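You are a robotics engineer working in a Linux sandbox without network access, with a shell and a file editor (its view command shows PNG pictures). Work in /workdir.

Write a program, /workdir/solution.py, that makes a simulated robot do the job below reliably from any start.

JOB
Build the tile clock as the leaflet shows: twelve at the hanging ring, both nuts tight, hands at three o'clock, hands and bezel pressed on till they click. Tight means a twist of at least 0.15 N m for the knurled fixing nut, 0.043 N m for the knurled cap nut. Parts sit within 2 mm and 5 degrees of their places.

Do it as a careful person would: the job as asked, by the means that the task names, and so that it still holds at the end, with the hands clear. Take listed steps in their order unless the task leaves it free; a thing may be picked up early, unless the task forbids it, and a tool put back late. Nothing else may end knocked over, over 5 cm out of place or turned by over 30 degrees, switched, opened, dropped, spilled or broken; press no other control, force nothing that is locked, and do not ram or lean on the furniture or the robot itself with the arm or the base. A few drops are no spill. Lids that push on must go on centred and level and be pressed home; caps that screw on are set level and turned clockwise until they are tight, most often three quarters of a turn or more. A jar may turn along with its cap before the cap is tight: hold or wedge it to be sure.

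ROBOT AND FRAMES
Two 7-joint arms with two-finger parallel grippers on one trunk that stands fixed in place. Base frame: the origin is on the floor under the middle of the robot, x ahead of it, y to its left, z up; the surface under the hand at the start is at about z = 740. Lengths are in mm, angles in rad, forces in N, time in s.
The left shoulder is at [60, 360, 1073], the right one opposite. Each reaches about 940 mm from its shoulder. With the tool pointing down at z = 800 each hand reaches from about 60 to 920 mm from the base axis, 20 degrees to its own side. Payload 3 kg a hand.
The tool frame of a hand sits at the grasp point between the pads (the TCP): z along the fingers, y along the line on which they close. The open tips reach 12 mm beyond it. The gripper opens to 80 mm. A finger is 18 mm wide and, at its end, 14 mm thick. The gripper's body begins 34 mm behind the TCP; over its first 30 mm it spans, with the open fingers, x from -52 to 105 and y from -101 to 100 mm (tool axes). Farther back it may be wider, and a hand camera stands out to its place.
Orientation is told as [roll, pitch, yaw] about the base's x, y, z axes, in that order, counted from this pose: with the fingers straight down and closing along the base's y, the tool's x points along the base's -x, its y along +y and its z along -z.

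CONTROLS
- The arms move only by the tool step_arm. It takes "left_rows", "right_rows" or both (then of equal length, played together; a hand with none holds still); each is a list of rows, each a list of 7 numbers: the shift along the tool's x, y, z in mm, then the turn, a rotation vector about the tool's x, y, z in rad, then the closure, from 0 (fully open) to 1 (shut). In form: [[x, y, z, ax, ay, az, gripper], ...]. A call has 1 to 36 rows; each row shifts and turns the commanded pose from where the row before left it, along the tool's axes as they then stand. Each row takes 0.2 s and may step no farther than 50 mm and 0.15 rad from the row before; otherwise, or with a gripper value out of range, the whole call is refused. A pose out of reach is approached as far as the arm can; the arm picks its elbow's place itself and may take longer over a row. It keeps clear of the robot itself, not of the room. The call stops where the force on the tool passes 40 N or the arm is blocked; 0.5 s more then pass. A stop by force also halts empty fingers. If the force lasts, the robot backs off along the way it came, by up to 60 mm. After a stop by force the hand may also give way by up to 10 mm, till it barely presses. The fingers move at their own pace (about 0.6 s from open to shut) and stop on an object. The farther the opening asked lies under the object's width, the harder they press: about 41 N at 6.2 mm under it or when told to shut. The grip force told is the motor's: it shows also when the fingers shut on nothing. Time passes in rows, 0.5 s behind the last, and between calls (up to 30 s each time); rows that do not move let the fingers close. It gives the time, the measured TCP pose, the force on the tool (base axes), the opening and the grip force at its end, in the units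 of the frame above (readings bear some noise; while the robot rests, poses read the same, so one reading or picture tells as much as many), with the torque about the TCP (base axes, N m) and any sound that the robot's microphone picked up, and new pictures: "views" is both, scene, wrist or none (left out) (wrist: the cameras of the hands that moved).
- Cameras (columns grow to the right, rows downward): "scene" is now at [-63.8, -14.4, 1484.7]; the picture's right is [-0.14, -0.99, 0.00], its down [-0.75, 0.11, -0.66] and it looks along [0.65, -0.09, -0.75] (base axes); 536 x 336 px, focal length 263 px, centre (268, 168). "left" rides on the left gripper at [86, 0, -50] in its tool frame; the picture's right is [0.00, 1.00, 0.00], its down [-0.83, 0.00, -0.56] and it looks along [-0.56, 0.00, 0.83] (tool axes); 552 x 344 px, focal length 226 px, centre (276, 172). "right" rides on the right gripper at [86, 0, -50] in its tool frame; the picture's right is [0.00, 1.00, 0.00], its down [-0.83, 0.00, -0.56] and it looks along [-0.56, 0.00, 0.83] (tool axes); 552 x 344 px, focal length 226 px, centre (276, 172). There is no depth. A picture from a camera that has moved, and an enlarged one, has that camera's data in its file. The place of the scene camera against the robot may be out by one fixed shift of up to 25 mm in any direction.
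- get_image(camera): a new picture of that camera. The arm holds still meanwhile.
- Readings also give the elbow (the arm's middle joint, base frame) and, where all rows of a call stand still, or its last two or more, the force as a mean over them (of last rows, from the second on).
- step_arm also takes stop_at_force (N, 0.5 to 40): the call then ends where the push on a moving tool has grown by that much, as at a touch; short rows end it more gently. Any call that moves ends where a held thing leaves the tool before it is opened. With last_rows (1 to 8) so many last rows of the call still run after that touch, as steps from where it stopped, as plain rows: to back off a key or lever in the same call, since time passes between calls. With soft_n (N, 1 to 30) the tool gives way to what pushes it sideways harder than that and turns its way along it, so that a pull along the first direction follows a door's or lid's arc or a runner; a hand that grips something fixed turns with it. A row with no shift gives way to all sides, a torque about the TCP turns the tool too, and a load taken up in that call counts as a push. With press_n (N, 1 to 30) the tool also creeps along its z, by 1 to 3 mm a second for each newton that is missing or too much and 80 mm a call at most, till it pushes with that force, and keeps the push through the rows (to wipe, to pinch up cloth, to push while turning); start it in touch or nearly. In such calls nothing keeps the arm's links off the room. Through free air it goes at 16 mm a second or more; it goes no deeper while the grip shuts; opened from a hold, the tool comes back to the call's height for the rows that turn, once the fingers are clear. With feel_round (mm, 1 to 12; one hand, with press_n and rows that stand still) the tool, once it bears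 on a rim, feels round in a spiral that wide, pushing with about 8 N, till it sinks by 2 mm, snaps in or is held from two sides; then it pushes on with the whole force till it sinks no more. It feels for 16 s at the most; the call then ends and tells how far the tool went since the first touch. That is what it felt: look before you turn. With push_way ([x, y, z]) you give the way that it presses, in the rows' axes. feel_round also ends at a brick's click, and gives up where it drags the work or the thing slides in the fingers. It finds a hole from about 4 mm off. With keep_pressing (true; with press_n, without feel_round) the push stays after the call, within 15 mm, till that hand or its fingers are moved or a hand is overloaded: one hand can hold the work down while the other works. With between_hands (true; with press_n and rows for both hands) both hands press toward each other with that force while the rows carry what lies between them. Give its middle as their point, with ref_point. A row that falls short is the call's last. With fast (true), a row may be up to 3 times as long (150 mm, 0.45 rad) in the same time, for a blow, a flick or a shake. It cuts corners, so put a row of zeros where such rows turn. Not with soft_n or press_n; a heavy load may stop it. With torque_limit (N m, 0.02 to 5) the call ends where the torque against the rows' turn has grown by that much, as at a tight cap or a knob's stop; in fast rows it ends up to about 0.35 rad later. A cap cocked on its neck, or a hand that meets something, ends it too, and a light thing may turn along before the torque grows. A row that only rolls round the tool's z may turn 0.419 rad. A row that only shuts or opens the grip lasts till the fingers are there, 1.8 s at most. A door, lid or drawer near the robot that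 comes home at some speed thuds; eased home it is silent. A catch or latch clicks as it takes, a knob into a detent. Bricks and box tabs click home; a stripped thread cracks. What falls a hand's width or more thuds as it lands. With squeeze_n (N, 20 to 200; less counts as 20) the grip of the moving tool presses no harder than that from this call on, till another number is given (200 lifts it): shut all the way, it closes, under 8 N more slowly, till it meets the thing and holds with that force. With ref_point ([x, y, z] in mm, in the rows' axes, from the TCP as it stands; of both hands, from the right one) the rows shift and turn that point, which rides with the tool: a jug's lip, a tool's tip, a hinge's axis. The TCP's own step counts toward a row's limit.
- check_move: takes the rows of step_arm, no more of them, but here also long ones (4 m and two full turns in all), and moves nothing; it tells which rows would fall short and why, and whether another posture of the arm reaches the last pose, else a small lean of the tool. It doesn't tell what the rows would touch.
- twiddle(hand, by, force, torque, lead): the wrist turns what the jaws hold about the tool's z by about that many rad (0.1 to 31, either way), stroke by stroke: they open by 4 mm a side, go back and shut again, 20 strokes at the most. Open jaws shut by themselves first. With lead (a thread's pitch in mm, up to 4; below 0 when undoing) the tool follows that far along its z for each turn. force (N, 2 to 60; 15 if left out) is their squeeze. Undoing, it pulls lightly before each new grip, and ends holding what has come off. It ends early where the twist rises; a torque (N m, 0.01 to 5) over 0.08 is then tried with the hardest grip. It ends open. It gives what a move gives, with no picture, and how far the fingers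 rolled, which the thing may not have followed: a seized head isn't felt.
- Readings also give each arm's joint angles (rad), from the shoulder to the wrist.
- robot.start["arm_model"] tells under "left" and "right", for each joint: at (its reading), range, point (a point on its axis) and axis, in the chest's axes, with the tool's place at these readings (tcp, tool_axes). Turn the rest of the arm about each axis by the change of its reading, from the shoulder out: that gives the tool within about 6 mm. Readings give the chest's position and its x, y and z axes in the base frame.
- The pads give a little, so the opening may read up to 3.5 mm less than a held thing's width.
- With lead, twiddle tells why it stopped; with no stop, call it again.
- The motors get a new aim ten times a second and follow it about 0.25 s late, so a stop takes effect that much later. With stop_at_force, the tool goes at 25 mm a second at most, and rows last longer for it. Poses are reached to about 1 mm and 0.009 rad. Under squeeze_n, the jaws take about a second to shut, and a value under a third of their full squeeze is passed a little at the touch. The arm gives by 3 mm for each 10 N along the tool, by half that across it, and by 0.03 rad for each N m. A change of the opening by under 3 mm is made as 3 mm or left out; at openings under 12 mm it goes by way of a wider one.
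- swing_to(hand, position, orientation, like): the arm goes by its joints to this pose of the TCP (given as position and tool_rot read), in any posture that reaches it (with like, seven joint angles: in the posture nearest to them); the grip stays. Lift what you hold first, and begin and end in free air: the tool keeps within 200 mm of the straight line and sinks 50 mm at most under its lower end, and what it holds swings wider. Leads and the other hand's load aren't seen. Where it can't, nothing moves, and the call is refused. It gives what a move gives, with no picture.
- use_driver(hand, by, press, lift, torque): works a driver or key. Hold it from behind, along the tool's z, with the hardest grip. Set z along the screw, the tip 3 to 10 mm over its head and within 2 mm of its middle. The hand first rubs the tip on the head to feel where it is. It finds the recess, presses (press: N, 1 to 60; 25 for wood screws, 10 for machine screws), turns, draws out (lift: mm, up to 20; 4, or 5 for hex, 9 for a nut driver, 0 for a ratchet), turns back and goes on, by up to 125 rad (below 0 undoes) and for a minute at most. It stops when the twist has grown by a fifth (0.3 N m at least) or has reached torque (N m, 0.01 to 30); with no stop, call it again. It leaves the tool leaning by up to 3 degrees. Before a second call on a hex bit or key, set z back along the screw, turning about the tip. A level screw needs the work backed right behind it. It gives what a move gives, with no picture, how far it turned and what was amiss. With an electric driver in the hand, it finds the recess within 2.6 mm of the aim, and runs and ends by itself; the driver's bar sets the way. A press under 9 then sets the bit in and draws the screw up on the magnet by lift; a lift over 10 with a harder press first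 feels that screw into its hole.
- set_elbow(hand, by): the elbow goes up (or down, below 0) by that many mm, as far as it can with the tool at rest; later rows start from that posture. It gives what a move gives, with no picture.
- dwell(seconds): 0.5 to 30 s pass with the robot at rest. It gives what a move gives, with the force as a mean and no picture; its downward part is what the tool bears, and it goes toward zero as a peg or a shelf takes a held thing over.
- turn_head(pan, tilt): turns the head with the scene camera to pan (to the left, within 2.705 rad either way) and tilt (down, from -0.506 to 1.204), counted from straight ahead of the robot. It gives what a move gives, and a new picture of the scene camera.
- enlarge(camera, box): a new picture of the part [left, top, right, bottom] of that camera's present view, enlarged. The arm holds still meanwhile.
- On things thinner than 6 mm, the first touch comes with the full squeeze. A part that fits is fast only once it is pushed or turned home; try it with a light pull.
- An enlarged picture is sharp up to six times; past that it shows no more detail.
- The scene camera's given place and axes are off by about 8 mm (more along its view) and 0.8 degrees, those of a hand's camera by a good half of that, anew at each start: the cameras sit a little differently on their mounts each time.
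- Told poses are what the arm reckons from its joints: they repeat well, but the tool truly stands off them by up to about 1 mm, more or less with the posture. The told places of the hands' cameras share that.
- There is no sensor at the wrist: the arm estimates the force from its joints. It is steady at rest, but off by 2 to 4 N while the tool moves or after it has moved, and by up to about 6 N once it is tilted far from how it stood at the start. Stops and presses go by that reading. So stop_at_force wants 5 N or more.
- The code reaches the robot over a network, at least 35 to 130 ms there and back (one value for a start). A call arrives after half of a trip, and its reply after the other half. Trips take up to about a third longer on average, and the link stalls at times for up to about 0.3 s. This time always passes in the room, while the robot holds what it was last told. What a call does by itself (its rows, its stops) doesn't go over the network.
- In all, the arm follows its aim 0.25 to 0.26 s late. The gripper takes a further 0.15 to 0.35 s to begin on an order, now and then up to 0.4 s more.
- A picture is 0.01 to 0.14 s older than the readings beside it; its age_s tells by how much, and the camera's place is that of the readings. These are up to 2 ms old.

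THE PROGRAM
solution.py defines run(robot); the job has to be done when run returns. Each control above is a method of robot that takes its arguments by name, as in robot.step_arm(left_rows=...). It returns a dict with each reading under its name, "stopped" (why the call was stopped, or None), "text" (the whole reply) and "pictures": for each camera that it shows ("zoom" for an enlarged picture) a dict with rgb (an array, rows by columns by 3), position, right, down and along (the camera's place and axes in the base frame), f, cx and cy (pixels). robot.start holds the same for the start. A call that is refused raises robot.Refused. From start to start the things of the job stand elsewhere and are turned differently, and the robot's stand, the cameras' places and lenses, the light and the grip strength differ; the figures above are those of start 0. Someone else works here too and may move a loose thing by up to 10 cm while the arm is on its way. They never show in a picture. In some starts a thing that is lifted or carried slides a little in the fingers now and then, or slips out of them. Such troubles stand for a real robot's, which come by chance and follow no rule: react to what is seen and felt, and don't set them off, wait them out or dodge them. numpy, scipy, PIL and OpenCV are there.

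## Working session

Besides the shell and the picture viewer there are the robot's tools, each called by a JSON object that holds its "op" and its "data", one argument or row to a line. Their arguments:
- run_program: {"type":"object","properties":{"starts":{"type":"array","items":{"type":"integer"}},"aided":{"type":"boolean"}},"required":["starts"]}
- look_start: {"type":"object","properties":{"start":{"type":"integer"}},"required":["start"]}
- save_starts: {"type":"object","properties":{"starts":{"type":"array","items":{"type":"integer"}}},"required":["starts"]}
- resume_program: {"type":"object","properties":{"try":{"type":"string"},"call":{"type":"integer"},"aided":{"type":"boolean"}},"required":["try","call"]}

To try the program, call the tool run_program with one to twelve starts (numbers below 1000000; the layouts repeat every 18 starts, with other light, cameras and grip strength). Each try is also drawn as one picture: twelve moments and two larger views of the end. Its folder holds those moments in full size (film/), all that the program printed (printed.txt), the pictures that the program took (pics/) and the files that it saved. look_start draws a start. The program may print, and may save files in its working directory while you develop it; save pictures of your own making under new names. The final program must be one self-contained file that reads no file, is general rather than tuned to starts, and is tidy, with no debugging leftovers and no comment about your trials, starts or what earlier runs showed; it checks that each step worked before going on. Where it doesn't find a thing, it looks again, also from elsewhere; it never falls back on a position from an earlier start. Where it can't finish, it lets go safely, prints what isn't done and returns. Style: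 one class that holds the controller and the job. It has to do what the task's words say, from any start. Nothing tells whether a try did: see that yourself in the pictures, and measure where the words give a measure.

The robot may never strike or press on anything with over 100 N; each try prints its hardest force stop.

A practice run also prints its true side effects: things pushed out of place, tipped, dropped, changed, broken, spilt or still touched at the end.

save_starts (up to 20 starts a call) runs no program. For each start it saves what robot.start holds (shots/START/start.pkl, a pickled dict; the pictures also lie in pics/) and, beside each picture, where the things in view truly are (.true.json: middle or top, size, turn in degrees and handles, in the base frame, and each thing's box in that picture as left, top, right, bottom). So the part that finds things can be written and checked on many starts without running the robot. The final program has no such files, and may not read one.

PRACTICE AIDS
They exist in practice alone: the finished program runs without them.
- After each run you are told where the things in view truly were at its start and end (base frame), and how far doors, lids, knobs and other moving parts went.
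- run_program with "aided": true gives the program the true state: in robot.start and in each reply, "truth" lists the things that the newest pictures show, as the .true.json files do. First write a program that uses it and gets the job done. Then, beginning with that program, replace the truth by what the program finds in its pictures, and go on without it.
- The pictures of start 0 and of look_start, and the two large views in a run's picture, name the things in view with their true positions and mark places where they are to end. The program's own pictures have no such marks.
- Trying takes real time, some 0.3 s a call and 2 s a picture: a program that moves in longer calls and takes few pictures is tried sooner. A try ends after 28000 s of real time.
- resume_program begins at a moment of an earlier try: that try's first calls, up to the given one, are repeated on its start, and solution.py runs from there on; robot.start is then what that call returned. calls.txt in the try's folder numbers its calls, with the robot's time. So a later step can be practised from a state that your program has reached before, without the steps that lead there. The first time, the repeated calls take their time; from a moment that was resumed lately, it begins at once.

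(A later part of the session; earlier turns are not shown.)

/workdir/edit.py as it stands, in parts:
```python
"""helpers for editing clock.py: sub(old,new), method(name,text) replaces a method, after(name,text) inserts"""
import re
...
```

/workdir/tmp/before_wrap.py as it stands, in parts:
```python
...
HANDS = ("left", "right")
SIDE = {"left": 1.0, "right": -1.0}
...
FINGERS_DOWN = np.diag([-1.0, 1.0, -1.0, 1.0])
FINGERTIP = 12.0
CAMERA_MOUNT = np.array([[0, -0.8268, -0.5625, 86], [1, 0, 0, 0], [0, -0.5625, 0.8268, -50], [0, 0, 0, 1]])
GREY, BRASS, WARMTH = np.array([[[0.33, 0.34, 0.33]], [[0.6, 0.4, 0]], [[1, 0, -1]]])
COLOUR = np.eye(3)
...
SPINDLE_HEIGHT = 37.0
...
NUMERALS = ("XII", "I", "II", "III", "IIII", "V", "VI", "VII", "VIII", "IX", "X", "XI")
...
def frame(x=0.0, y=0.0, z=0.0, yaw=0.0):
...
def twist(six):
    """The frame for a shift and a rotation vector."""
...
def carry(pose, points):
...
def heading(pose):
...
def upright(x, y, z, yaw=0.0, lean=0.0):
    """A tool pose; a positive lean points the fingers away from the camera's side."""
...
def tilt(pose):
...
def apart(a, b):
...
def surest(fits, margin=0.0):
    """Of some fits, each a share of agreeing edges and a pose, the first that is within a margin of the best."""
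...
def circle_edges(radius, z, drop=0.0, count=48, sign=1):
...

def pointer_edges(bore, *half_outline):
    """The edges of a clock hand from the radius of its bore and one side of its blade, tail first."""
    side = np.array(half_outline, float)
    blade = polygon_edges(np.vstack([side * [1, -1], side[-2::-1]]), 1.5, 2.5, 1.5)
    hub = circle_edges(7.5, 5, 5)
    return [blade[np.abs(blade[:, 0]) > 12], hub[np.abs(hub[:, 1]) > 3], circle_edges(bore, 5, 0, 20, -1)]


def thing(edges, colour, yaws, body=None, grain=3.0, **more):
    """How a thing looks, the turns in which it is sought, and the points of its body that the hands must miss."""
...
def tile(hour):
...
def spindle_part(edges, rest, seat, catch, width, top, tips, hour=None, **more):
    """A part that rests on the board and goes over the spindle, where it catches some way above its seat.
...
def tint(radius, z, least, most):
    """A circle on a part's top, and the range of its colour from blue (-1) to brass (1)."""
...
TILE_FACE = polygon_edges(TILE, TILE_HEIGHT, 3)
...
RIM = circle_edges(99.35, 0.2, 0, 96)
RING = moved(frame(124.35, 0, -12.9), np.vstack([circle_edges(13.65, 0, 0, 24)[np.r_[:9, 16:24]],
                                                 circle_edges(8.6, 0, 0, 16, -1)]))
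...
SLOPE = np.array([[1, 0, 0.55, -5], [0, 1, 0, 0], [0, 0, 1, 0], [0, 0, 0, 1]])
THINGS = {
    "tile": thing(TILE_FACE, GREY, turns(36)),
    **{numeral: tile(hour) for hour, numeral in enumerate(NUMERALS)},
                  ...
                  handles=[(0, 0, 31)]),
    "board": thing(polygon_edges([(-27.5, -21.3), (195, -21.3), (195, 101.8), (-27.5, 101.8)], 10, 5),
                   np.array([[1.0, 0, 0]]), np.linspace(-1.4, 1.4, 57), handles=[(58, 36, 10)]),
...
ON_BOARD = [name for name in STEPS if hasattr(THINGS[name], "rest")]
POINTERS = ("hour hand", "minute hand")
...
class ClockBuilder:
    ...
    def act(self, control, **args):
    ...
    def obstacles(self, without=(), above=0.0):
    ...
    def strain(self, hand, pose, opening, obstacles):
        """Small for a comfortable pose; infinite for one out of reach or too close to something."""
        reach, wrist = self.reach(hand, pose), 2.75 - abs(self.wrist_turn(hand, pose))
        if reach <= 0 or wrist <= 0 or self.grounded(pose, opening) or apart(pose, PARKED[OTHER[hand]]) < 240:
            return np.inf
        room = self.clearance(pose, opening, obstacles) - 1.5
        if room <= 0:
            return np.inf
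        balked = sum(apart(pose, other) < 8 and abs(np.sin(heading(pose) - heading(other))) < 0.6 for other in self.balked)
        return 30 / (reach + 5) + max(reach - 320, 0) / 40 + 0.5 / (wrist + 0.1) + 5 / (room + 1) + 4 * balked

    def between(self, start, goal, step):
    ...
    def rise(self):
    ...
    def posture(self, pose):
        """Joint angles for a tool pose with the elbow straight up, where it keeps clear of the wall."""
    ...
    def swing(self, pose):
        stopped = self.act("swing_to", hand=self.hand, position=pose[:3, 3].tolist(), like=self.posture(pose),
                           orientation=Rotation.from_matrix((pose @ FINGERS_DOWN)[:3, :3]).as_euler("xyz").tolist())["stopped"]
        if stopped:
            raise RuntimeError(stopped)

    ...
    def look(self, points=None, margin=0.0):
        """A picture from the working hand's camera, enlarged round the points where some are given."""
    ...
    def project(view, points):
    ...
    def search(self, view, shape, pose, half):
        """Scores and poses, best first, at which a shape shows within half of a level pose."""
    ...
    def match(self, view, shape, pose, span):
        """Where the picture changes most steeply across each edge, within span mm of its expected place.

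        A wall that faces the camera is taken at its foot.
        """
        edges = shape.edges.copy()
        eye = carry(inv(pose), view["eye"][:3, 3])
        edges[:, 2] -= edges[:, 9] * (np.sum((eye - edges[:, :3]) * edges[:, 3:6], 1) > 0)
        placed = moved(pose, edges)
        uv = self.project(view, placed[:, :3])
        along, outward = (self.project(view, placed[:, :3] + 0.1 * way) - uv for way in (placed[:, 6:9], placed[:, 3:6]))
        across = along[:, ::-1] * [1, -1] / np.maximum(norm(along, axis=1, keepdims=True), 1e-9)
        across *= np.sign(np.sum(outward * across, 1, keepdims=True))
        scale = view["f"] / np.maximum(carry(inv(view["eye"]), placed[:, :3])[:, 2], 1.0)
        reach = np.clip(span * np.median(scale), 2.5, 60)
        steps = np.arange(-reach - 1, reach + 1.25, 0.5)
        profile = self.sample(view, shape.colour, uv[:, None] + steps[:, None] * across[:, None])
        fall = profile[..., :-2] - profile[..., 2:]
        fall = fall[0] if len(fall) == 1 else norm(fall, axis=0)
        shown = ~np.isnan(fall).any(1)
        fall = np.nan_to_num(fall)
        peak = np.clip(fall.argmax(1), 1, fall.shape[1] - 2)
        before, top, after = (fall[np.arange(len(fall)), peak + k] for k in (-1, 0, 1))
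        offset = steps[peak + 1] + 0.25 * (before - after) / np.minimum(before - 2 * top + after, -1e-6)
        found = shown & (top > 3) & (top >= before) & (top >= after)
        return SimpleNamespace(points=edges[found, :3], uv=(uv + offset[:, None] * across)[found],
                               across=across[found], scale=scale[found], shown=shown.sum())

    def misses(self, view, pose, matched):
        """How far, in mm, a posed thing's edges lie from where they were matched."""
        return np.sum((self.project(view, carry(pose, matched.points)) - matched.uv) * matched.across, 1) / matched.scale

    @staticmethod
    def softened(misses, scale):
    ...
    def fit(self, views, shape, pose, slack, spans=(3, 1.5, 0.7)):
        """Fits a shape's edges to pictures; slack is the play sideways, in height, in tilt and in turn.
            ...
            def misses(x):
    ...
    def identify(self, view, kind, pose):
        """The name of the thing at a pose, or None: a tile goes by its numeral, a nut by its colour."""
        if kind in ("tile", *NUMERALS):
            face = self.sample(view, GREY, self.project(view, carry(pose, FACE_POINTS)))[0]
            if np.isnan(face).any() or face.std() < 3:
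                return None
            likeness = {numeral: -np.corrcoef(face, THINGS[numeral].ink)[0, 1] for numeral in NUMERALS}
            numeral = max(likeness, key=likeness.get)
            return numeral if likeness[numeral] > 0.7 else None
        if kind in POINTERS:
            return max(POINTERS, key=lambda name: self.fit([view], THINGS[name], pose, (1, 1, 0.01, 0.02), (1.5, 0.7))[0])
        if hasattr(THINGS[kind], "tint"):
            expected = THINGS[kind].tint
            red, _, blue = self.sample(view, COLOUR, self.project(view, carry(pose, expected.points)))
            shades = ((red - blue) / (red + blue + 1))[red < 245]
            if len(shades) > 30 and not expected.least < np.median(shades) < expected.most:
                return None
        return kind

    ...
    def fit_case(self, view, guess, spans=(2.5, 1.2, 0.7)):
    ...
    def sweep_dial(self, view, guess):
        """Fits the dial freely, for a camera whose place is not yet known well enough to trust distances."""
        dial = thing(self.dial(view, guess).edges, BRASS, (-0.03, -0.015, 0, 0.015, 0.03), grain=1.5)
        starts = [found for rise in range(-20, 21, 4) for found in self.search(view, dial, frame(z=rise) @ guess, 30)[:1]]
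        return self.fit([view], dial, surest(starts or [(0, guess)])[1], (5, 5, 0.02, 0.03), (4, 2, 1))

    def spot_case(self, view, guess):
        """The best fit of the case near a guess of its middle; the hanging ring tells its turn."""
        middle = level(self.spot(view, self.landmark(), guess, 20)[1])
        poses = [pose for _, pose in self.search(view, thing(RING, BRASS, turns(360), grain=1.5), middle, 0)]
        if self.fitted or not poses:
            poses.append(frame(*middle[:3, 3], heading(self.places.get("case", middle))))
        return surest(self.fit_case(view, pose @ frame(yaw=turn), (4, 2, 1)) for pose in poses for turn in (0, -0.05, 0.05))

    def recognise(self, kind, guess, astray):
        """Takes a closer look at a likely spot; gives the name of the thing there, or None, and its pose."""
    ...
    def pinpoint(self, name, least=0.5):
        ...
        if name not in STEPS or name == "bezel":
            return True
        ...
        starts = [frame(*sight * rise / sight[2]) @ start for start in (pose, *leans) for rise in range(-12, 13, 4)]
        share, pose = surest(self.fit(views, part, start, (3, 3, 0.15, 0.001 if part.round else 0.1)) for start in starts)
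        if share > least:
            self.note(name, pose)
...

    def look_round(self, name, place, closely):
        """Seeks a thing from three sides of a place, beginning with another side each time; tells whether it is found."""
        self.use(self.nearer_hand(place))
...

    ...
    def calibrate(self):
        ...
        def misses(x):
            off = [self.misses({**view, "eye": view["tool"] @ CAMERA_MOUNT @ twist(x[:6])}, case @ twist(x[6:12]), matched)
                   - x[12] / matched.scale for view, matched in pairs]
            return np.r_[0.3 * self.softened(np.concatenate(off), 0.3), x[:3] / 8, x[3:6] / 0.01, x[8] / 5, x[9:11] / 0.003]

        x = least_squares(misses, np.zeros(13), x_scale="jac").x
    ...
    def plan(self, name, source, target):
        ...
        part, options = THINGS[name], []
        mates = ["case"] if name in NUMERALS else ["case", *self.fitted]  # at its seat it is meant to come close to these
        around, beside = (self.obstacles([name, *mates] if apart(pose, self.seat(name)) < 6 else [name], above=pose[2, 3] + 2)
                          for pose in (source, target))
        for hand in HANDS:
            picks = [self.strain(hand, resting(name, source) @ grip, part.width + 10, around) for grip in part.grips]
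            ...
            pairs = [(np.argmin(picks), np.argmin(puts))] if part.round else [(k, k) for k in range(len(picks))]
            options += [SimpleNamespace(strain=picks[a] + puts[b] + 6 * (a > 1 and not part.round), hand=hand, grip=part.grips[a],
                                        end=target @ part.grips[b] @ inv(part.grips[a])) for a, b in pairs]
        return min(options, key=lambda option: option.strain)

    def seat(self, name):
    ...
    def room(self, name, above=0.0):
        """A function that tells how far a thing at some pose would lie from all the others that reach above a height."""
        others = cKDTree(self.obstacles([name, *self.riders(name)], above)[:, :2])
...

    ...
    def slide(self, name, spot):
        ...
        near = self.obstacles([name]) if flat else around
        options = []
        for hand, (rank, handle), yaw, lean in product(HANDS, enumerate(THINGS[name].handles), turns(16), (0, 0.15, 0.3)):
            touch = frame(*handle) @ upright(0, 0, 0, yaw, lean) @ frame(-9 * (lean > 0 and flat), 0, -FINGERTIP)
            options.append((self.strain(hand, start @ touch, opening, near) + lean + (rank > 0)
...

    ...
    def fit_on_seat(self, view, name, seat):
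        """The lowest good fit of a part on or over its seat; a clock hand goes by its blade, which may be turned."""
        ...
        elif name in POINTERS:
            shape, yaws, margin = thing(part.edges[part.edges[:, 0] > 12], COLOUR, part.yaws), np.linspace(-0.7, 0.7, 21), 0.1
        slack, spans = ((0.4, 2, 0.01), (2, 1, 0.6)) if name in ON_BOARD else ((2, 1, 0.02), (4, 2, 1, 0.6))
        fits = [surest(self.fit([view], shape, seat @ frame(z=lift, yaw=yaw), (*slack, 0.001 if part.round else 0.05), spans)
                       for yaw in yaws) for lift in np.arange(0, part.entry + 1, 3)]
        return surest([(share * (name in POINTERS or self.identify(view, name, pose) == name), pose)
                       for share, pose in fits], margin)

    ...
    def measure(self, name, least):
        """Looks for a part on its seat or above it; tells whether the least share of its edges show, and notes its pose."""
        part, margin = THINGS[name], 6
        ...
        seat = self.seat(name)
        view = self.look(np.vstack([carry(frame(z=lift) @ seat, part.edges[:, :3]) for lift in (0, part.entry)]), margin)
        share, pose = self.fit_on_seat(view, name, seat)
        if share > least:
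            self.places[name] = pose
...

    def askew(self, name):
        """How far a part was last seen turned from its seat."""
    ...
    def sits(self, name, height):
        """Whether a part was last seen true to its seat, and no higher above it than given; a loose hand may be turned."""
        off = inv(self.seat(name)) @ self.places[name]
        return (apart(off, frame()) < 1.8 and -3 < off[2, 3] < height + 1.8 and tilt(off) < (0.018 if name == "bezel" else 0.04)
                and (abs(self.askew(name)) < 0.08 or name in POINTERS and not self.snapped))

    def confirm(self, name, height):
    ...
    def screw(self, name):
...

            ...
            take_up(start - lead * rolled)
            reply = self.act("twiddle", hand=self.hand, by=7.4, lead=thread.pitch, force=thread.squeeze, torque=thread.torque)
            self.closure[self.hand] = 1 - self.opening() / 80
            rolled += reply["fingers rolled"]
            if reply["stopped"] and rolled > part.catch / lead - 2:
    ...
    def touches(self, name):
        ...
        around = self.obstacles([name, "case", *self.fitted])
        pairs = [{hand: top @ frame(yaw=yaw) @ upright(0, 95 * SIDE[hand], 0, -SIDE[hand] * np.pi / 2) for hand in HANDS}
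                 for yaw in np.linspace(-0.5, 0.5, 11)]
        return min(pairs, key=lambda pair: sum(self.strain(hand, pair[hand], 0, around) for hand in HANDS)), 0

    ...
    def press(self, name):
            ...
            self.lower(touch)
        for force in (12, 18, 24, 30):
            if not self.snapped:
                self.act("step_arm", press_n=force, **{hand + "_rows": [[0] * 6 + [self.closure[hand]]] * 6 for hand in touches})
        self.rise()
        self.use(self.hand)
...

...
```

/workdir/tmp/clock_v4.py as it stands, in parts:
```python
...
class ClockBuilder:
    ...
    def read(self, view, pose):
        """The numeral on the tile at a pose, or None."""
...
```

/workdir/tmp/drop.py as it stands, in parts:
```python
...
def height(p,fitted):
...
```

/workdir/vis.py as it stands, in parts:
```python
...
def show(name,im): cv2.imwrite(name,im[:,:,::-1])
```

```bash
cd /workdir && python3 - <<'E'
s=open('clock.py').read()
def sub(a,b):
    global s
    assert s.count(a)==1,(s.count(a),a)
    s=s.replace(a,b)
i=s.index('THINGS = {\n'); j=s.index('    "board": thing(')
s=s[:i]+'''CASE_BODY = np.vstack([circle_edges(107, -4, 0, 96), RING, *[circle_edges(r, 0, 0, r // 2) for r in range(20, 101, 16)],
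                       *[circle_edges(r, z, 0, 8) for r, z in ((5, 8), (5, 16), (3, 25), (2, SPINDLE_HEIGHT))]])[:, :3]
HOUR_BLADE = (-16.7, 4.3), (-7.5, 2.6), (8, 2.3), (39.6, 1.7), (39.7, 4.8), (44.7, 6.5), (50.4, 2.3), (58.4, 0)
MINUTE_BLADE = (-16.9, 3.5), (-7.5, 2.2), (8, 1.9), (70.1, 1.2), (70.2, 3), (73.3, 4), (77.7, 1.5), (83, 0)

# A part has a seat in the case. Over that seat it meets the case at entry, bears until it is screwed or pressed home
# at catch, and may be let go below drop. The jaws take it by its width in one of its grips and lift it clear by rise.
# Handles are where the fingers bear on a thing to drag it; a zone is where a fixture is sought, and how far round it.
THINGS = {
    "tile": thing(TILE_FACE, GREY, turns(36)),
    **{numeral: tile(hour) for hour, numeral in enumerate(NUMERALS)},
    "disc": spindle_part([circle_edges(29, 2.3, 2.3, 72), circle_edges(5.4, 8, 0, 16, -1)], rest=(7.4, 62.1, 16),
                         seat=0, catch=0, width=24, top=8, tips=3.2, tint=tint(20, 2.3, -1, 0)),
    "washer": spindle_part([circle_edges(11, 3), circle_edges(5.4, 3, 0, 24, -1)], rest=(0, 0, 17),
                           seat=8, catch=0, width=22, top=3, tips=-0.5, tint=tint(8.2, 3, -0.13, 0.22)),
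    "fixing nut": spindle_part([circle_edges(11.7, 7), circle_edges(5, 7, 0, 24, -1)], rest=(48, 0.2, 14),
                               seat=11, catch=9, width=24, top=7, tips=1.0, tint=tint(8.5, 7, 0.2, 1),
                               thread=SimpleNamespace(pitch=1.5, squeeze=20, torque=0.15, last_squeeze=40)),
    "hour hand": spindle_part(pointer_edges(2.9, HOUR_BLADE), rest=(83.6, 76.4, 18),
                              seat=20, catch=1, width=15, top=5, tips=0.7, hour=3),
    "minute hand": spindle_part(pointer_edges(2, MINUTE_BLADE), rest=(103.9, 38.5, 18),
                                seat=25, catch=1, width=15, top=5, tips=0.7, hour=0),
    "cap nut": spindle_part([circle_edges(6.8, 9.6, 9)], rest=(94, 0.4, 13.5),
                            seat=30, catch=4.3, width=14, top=12, tips=2.5, tint=tint(4, 11, 0.2, 1),
                            thread=SimpleNamespace(pitch=0.7, squeeze=15, torque=0.06, last_squeeze=24)),
    "bezel": thing(np.vstack([circle_edges(85.9, 10.7, 0, 144, -1), circle_edges(101.7, 14.7, 0, 72)]), WARMTH, [0],
                   np.vstack([circle_edges(r, z, 0, 72)[:, :3] for r, z in ((87, 14), (95, 17), (104, 14))]),
                   seat=frame(z=-4), entry=12, catch=1.2, drop=8.5, width=18, rise=14, top=17, handles=[(-95, 0, 17)],
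                   grips=[frame(yaw=place) @ upright(95, 0, FINGERTIP + 4.5, yaw)
                          for place in turns(18) for yaw in (-np.pi / 2, np.pi / 2)]),
    "case": thing(RIM, BRASS, [0], CASE_BODY, handles=[(0, 0, 31)]),
'''+s[j:]
sub('def pointer_edges(bore, *half_outline):','def pointer_edges(bore, half_outline):')
sub('''        balked = sum(apart(pose, other) < 8 and abs(np.sin(heading(pose) - heading(other))) < 0.6 for other in self.balked)
''','''        balked = sum(apart(pose, other) < 8 and abs(np.sin(heading(pose) - heading(other))) < 0.6
                     for other in self.balked)
''')
sub('''        stopped = self.act("swing_to", hand=self.hand, position=pose[:3, 3].tolist(), like=self.posture(pose),
                           orientation=Rotation.from_matrix((pose @ FINGERS_DOWN)[:3, :3]).as_euler("xyz").tolist())["stopped"]
''','''        angles = Rotation.from_matrix((pose @ FINGERS_DOWN)[:3, :3]).as_euler("xyz")
        stopped = self.act("swing_to", hand=self.hand, position=pose[:3, 3].tolist(), orientation=angles.tolist(),
                           like=self.posture(pose))["stopped"]
''')
sub('''        along, outward = (self.project(view, placed[:, :3] + 0.1 * way) - uv for way in (placed[:, 6:9], placed[:, 3:6]))
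''','''        along, outward = (self.project(view, placed[:, :3] + 0.1 * way) - uv
                          for way in (placed[:, 6:9], placed[:, 3:6]))
''')
sub('''        return np.sum((self.project(view, carry(pose, matched.points)) - matched.uv) * matched.across, 1) / matched.scale
''','''        off = self.project(view, carry(pose, matched.points)) - matched.uv
        return np.sum(off * matched.across, 1) / matched.scale
''')
sub('''            return max(POINTERS, key=lambda name: self.fit([view], THINGS[name], pose, (1, 1, 0.01, 0.02), (1.5, 0.7))[0])
''','''            return max(POINTERS,
                       key=lambda name: self.fit([view], THINGS[name], pose, (1, 1, 0.01, 0.02), (1.5, 0.7))[0])
''')
sub('''        starts = [found for rise in range(-20, 21, 4) for found in self.search(view, dial, frame(z=rise) @ guess, 30)[:1]]
''','''        starts = [found for rise in range(-20, 21, 4)
                  for found in self.search(view, dial, frame(z=rise) @ guess, 30)[:1]]
''')
sub('''        return surest(self.fit_case(view, pose @ frame(yaw=turn), (4, 2, 1)) for pose in poses for turn in (0, -0.05, 0.05))
''','''        return surest(self.fit_case(view, pose @ frame(yaw=turn), (4, 2, 1))
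                      for pose in poses for turn in (0, -0.05, 0.05))
''')
sub('''        share, pose = surest(self.fit(views, part, start, (3, 3, 0.15, 0.001 if part.round else 0.1)) for start in starts)
''','''        slack = (3, 3, 0.15, 0.001 if part.round else 0.1)
        share, pose = surest(self.fit(views, part, start, slack) for start in starts)
''')
sub('"""Seeks a thing from three sides of a place, beginning with another side each time; tells whether it is found."""',
    '"""Seeks a thing from three sides of a place, each time from another first; tells whether it is found."""')
sub('''            off = [self.misses({**view, "eye": view["tool"] @ CAMERA_MOUNT @ twist(x[:6])}, case @ twist(x[6:12]), matched)
                   - x[12] / matched.scale for view, matched in pairs]
            return np.r_[0.3 * self.softened(np.concatenate(off), 0.3), x[:3] / 8, x[3:6] / 0.01, x[8] / 5, x[9:11] / 0.003]
''','''            mount, dial, edge_bias = CAMERA_MOUNT @ twist(x[:6]), case @ twist(x[6:12]), x[12]
            off = [self.misses({**view, "eye": view["tool"] @ mount}, dial, matched) - edge_bias / matched.scale
                   for view, matched in pairs]
            priors = np.r_[x[:3] / 8, x[3:6] / 0.01, x[8] / 5, x[9:11] / 0.003]
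            return np.r_[0.3 * self.softened(np.concatenate(off), 0.3), priors]
''')
sub('''        mates = ["case"] if name in NUMERALS else ["case", *self.fitted]  # at its seat it is meant to come close to these
        around, beside = (self.obstacles([name, *mates] if apart(pose, self.seat(name)) < 6 else [name], above=pose[2, 3] + 2)
                          for pose in (source, target))
''','''        mates = ["case"] if name in NUMERALS else ["case", *self.fitted]  # at its seat it is meant to be close to these
        around, beside = (self.obstacles([name, *mates] if apart(pose, self.seat(name)) < 6 else [name], pose[2, 3] + 2)
                          for pose in (source, target))
''')
sub('''            options += [SimpleNamespace(strain=picks[a] + puts[b] + 6 * (a > 1 and not part.round), hand=hand, grip=part.grips[a],
                                        end=target @ part.grips[b] @ inv(part.grips[a])) for a, b in pairs]
''','''            options += [SimpleNamespace(strain=picks[a] + puts[b] + 6 * (a > 1 and not part.round), hand=hand,
                                        grip=part.grips[a], end=target @ part.grips[b] @ inv(part.grips[a]))
                        for a, b in pairs]
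''')
sub('"""A function that tells how far a thing at some pose would lie from all the others that reach above a height."""',
    '"""A function that tells how far a thing at some pose would lie from all others that reach above a height."""')
sub('''        options = []
        for hand, (rank, handle), yaw, lean in product(HANDS, enumerate(THINGS[name].handles), turns(16), (0, 0.15, 0.3)):
''','''        handles, options = enumerate(THINGS[name].handles), []
        for hand, (rank, handle), yaw, lean in product(HANDS, handles, turns(16), (0, 0.15, 0.3)):
''')
sub('''            shape, yaws, margin = thing(part.edges[part.edges[:, 0] > 12], COLOUR, part.yaws), np.linspace(-0.7, 0.7, 21), 0.1
        slack, spans = ((0.4, 2, 0.01), (2, 1, 0.6)) if name in ON_BOARD else ((2, 1, 0.02), (4, 2, 1, 0.6))
        fits = [surest(self.fit([view], shape, seat @ frame(z=lift, yaw=yaw), (*slack, 0.001 if part.round else 0.05), spans)
                       for yaw in yaws) for lift in np.arange(0, part.entry + 1, 3)]
''','''            shape, margin = thing(part.edges[part.edges[:, 0] > 12], COLOUR, part.yaws), 0.1
            yaws = np.linspace(-0.7, 0.7, 21)
        turn = 0.001 if part.round else 0.05
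        slack, spans = ((0.4, 2, 0.01, turn), (2, 1, 0.6)) if name in ON_BOARD else ((2, 1, 0.02, turn), (4, 2, 1, 0.6))
        fits = [surest(self.fit([view], shape, seat @ frame(z=lift, yaw=yaw), slack, spans) for yaw in yaws)
                for lift in np.arange(0, part.entry + 1, 3)]
''')
sub('"""Looks for a part on its seat or above it; tells whether the least share of its edges show, and notes its pose."""',
    '"""Looks for a part on its seat or above it and notes its pose; tells whether enough of its edges show."""')
sub('''        view = self.look(np.vstack([carry(frame(z=lift) @ seat, part.edges[:, :3]) for lift in (0, part.entry)]), margin)
        share, pose = self.fit_on_seat(view, name, seat)
''','''        outline = np.vstack([carry(frame(z=lift) @ seat, part.edges[:, :3]) for lift in (0, part.entry)])
        share, pose = self.fit_on_seat(self.look(outline, margin), name, seat)
''')
sub('"""Whether a part was last seen true to its seat, and no higher above it than given; a loose hand may be turned."""',
    '"""Whether a part was last seen true to its seat and no higher over it than given; a loose hand may be askew."""')
sub('''        return (apart(off, frame()) < 1.8 and -3 < off[2, 3] < height + 1.8 and tilt(off) < (0.018 if name == "bezel" else 0.04)
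''','''        return (apart(off, frame()) < 1.8 and -3 < off[2, 3] < height + 1.8
                and tilt(off) < (0.018 if name == "bezel" else 0.04)
''')
sub('''            reply = self.act("twiddle", hand=self.hand, by=7.4, lead=thread.pitch, force=thread.squeeze, torque=thread.torque)
''','''            reply = self.act("twiddle", hand=self.hand, by=7.4, lead=thread.pitch, force=thread.squeeze,
                             torque=thread.torque)
''')
sub('''        pairs = [{hand: top @ frame(yaw=yaw) @ upright(0, 95 * SIDE[hand], 0, -SIDE[hand] * np.pi / 2) for hand in HANDS}
                 for yaw in np.linspace(-0.5, 0.5, 11)]
''','''        pairs = [{hand: top @ frame(yaw=yaw) @ upright(0, 95 * SIDE[hand], 0, -SIDE[hand] * np.pi / 2)
                  for hand in HANDS} for yaw in np.linspace(-0.5, 0.5, 11)]
''')
sub('''        for force in (12, 18, 24, 30):
            if not self.snapped:
                self.act("step_arm", press_n=force, **{hand + "_rows": [[0] * 6 + [self.closure[hand]]] * 6 for hand in touches})
''','''        still = {hand + "_rows": [[0] * 6 + [self.closure[hand]]] * 6 for hand in touches}
        for force in (12, 18, 24, 30):
            if not self.snapped:
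                self.act("step_arm", press_n=force, **still)
''')
open('clock.py','w').write(s)
E
awk 'length>120{print FILENAME": "FNR": "length}' clock.py
python3 - <<'E'
import sys,importlib.util,numpy as np
from types import SimpleNamespace
def ld(p,n):
    sp=importlib.util.spec_from_file_location(n,p); m=importlib.util.module_from_spec(sp); sp.loader.exec_module(m); return m
A=ld('/workdir/tmp/before_wrap.py','a'); B=ld('/workdir/clock.py','b')
def eq(a,b):
    if isinstance(a,SimpleNamespace): return eq(vars(a),vars(b))
    if isinstance(a,dict): return a.keys()==b.keys() and all(eq(a[k],b[k]) for k in a)
    if isinstance(a,(list,tuple)): return len(a)==len(b) and all(eq(x,y) for x,y in zip(a,b))
    return np.array_equal(a,b)
print(eq(A.THINGS,B.THINGS), list(A.THINGS)==list(B.THINGS))
E
diff tmp/before_wrap.py clock.py | grep -c '^[<>]'
```

```text
True True
120
```

```bash
cd /workdir && python3 - <<'E'
import ast,builtins,symtable
src=open('clock.py').read()
top=symtable.symtable(src,'clock.py','exec')
G={s.get_name() for s in top.get_symbols() if s.is_assigned() or s.is_imported() or s.is_namespace()}
used=set()
def walk(t):
    for s in t.get_symbols():
        if s.is_global() and s.is_referenced():
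            used.add(s.get_name())
            if s.get_name() not in G and not hasattr(builtins,s.get_name()): print('undefined',s.get_name(),t.get_name())
        if t.get_type()=='function' and s.is_local() and not s.is_referenced() and not s.is_parameter() and s.get_name()!='_':
            free=any(s.get_name() in [x.get_name() for x in c.get_symbols()] for c in t.get_children())
            if not free: print('unused local',s.get_name(),t.get_name())
    for c in t.get_children(): walk(c)
walk(top)
used|={s.get_name() for s in top.get_symbols() if s.is_referenced()}
print('unused globals',G-used)
tree=ast.parse(src)
cls=[n for n in tree.body if isinstance(n,ast.ClassDef)][0]
attrs={n.attr for n in ast.walk(tree) if isinstance(n,ast.Attribute)}
print('unused methods',[f.name for f in cls.body if isinstance(f,ast.FunctionDef) and f.name not in attrs])
E
cp clock.py solution.py
```

```text
unused local dx line_edges
unused local dy line_edges
unused local stroke inked
unused local mirrored clearance
unused local lowest convey
unused local which search
unused local middle scan
unused local half scan
unused local alike scan
unused local sight pinpoint
unused local mount misses
unused local dial misses
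unused local edge_bias misses
unused local around plan
unused local beside plan
unused local hand plan
unused local room free_spots
unused local yaws fit_on_seat
unused local yaw touches
unused local dx true_up
unused local dy true_up
unused globals {'tile', 'run'}
unused methods ['__init__']
```

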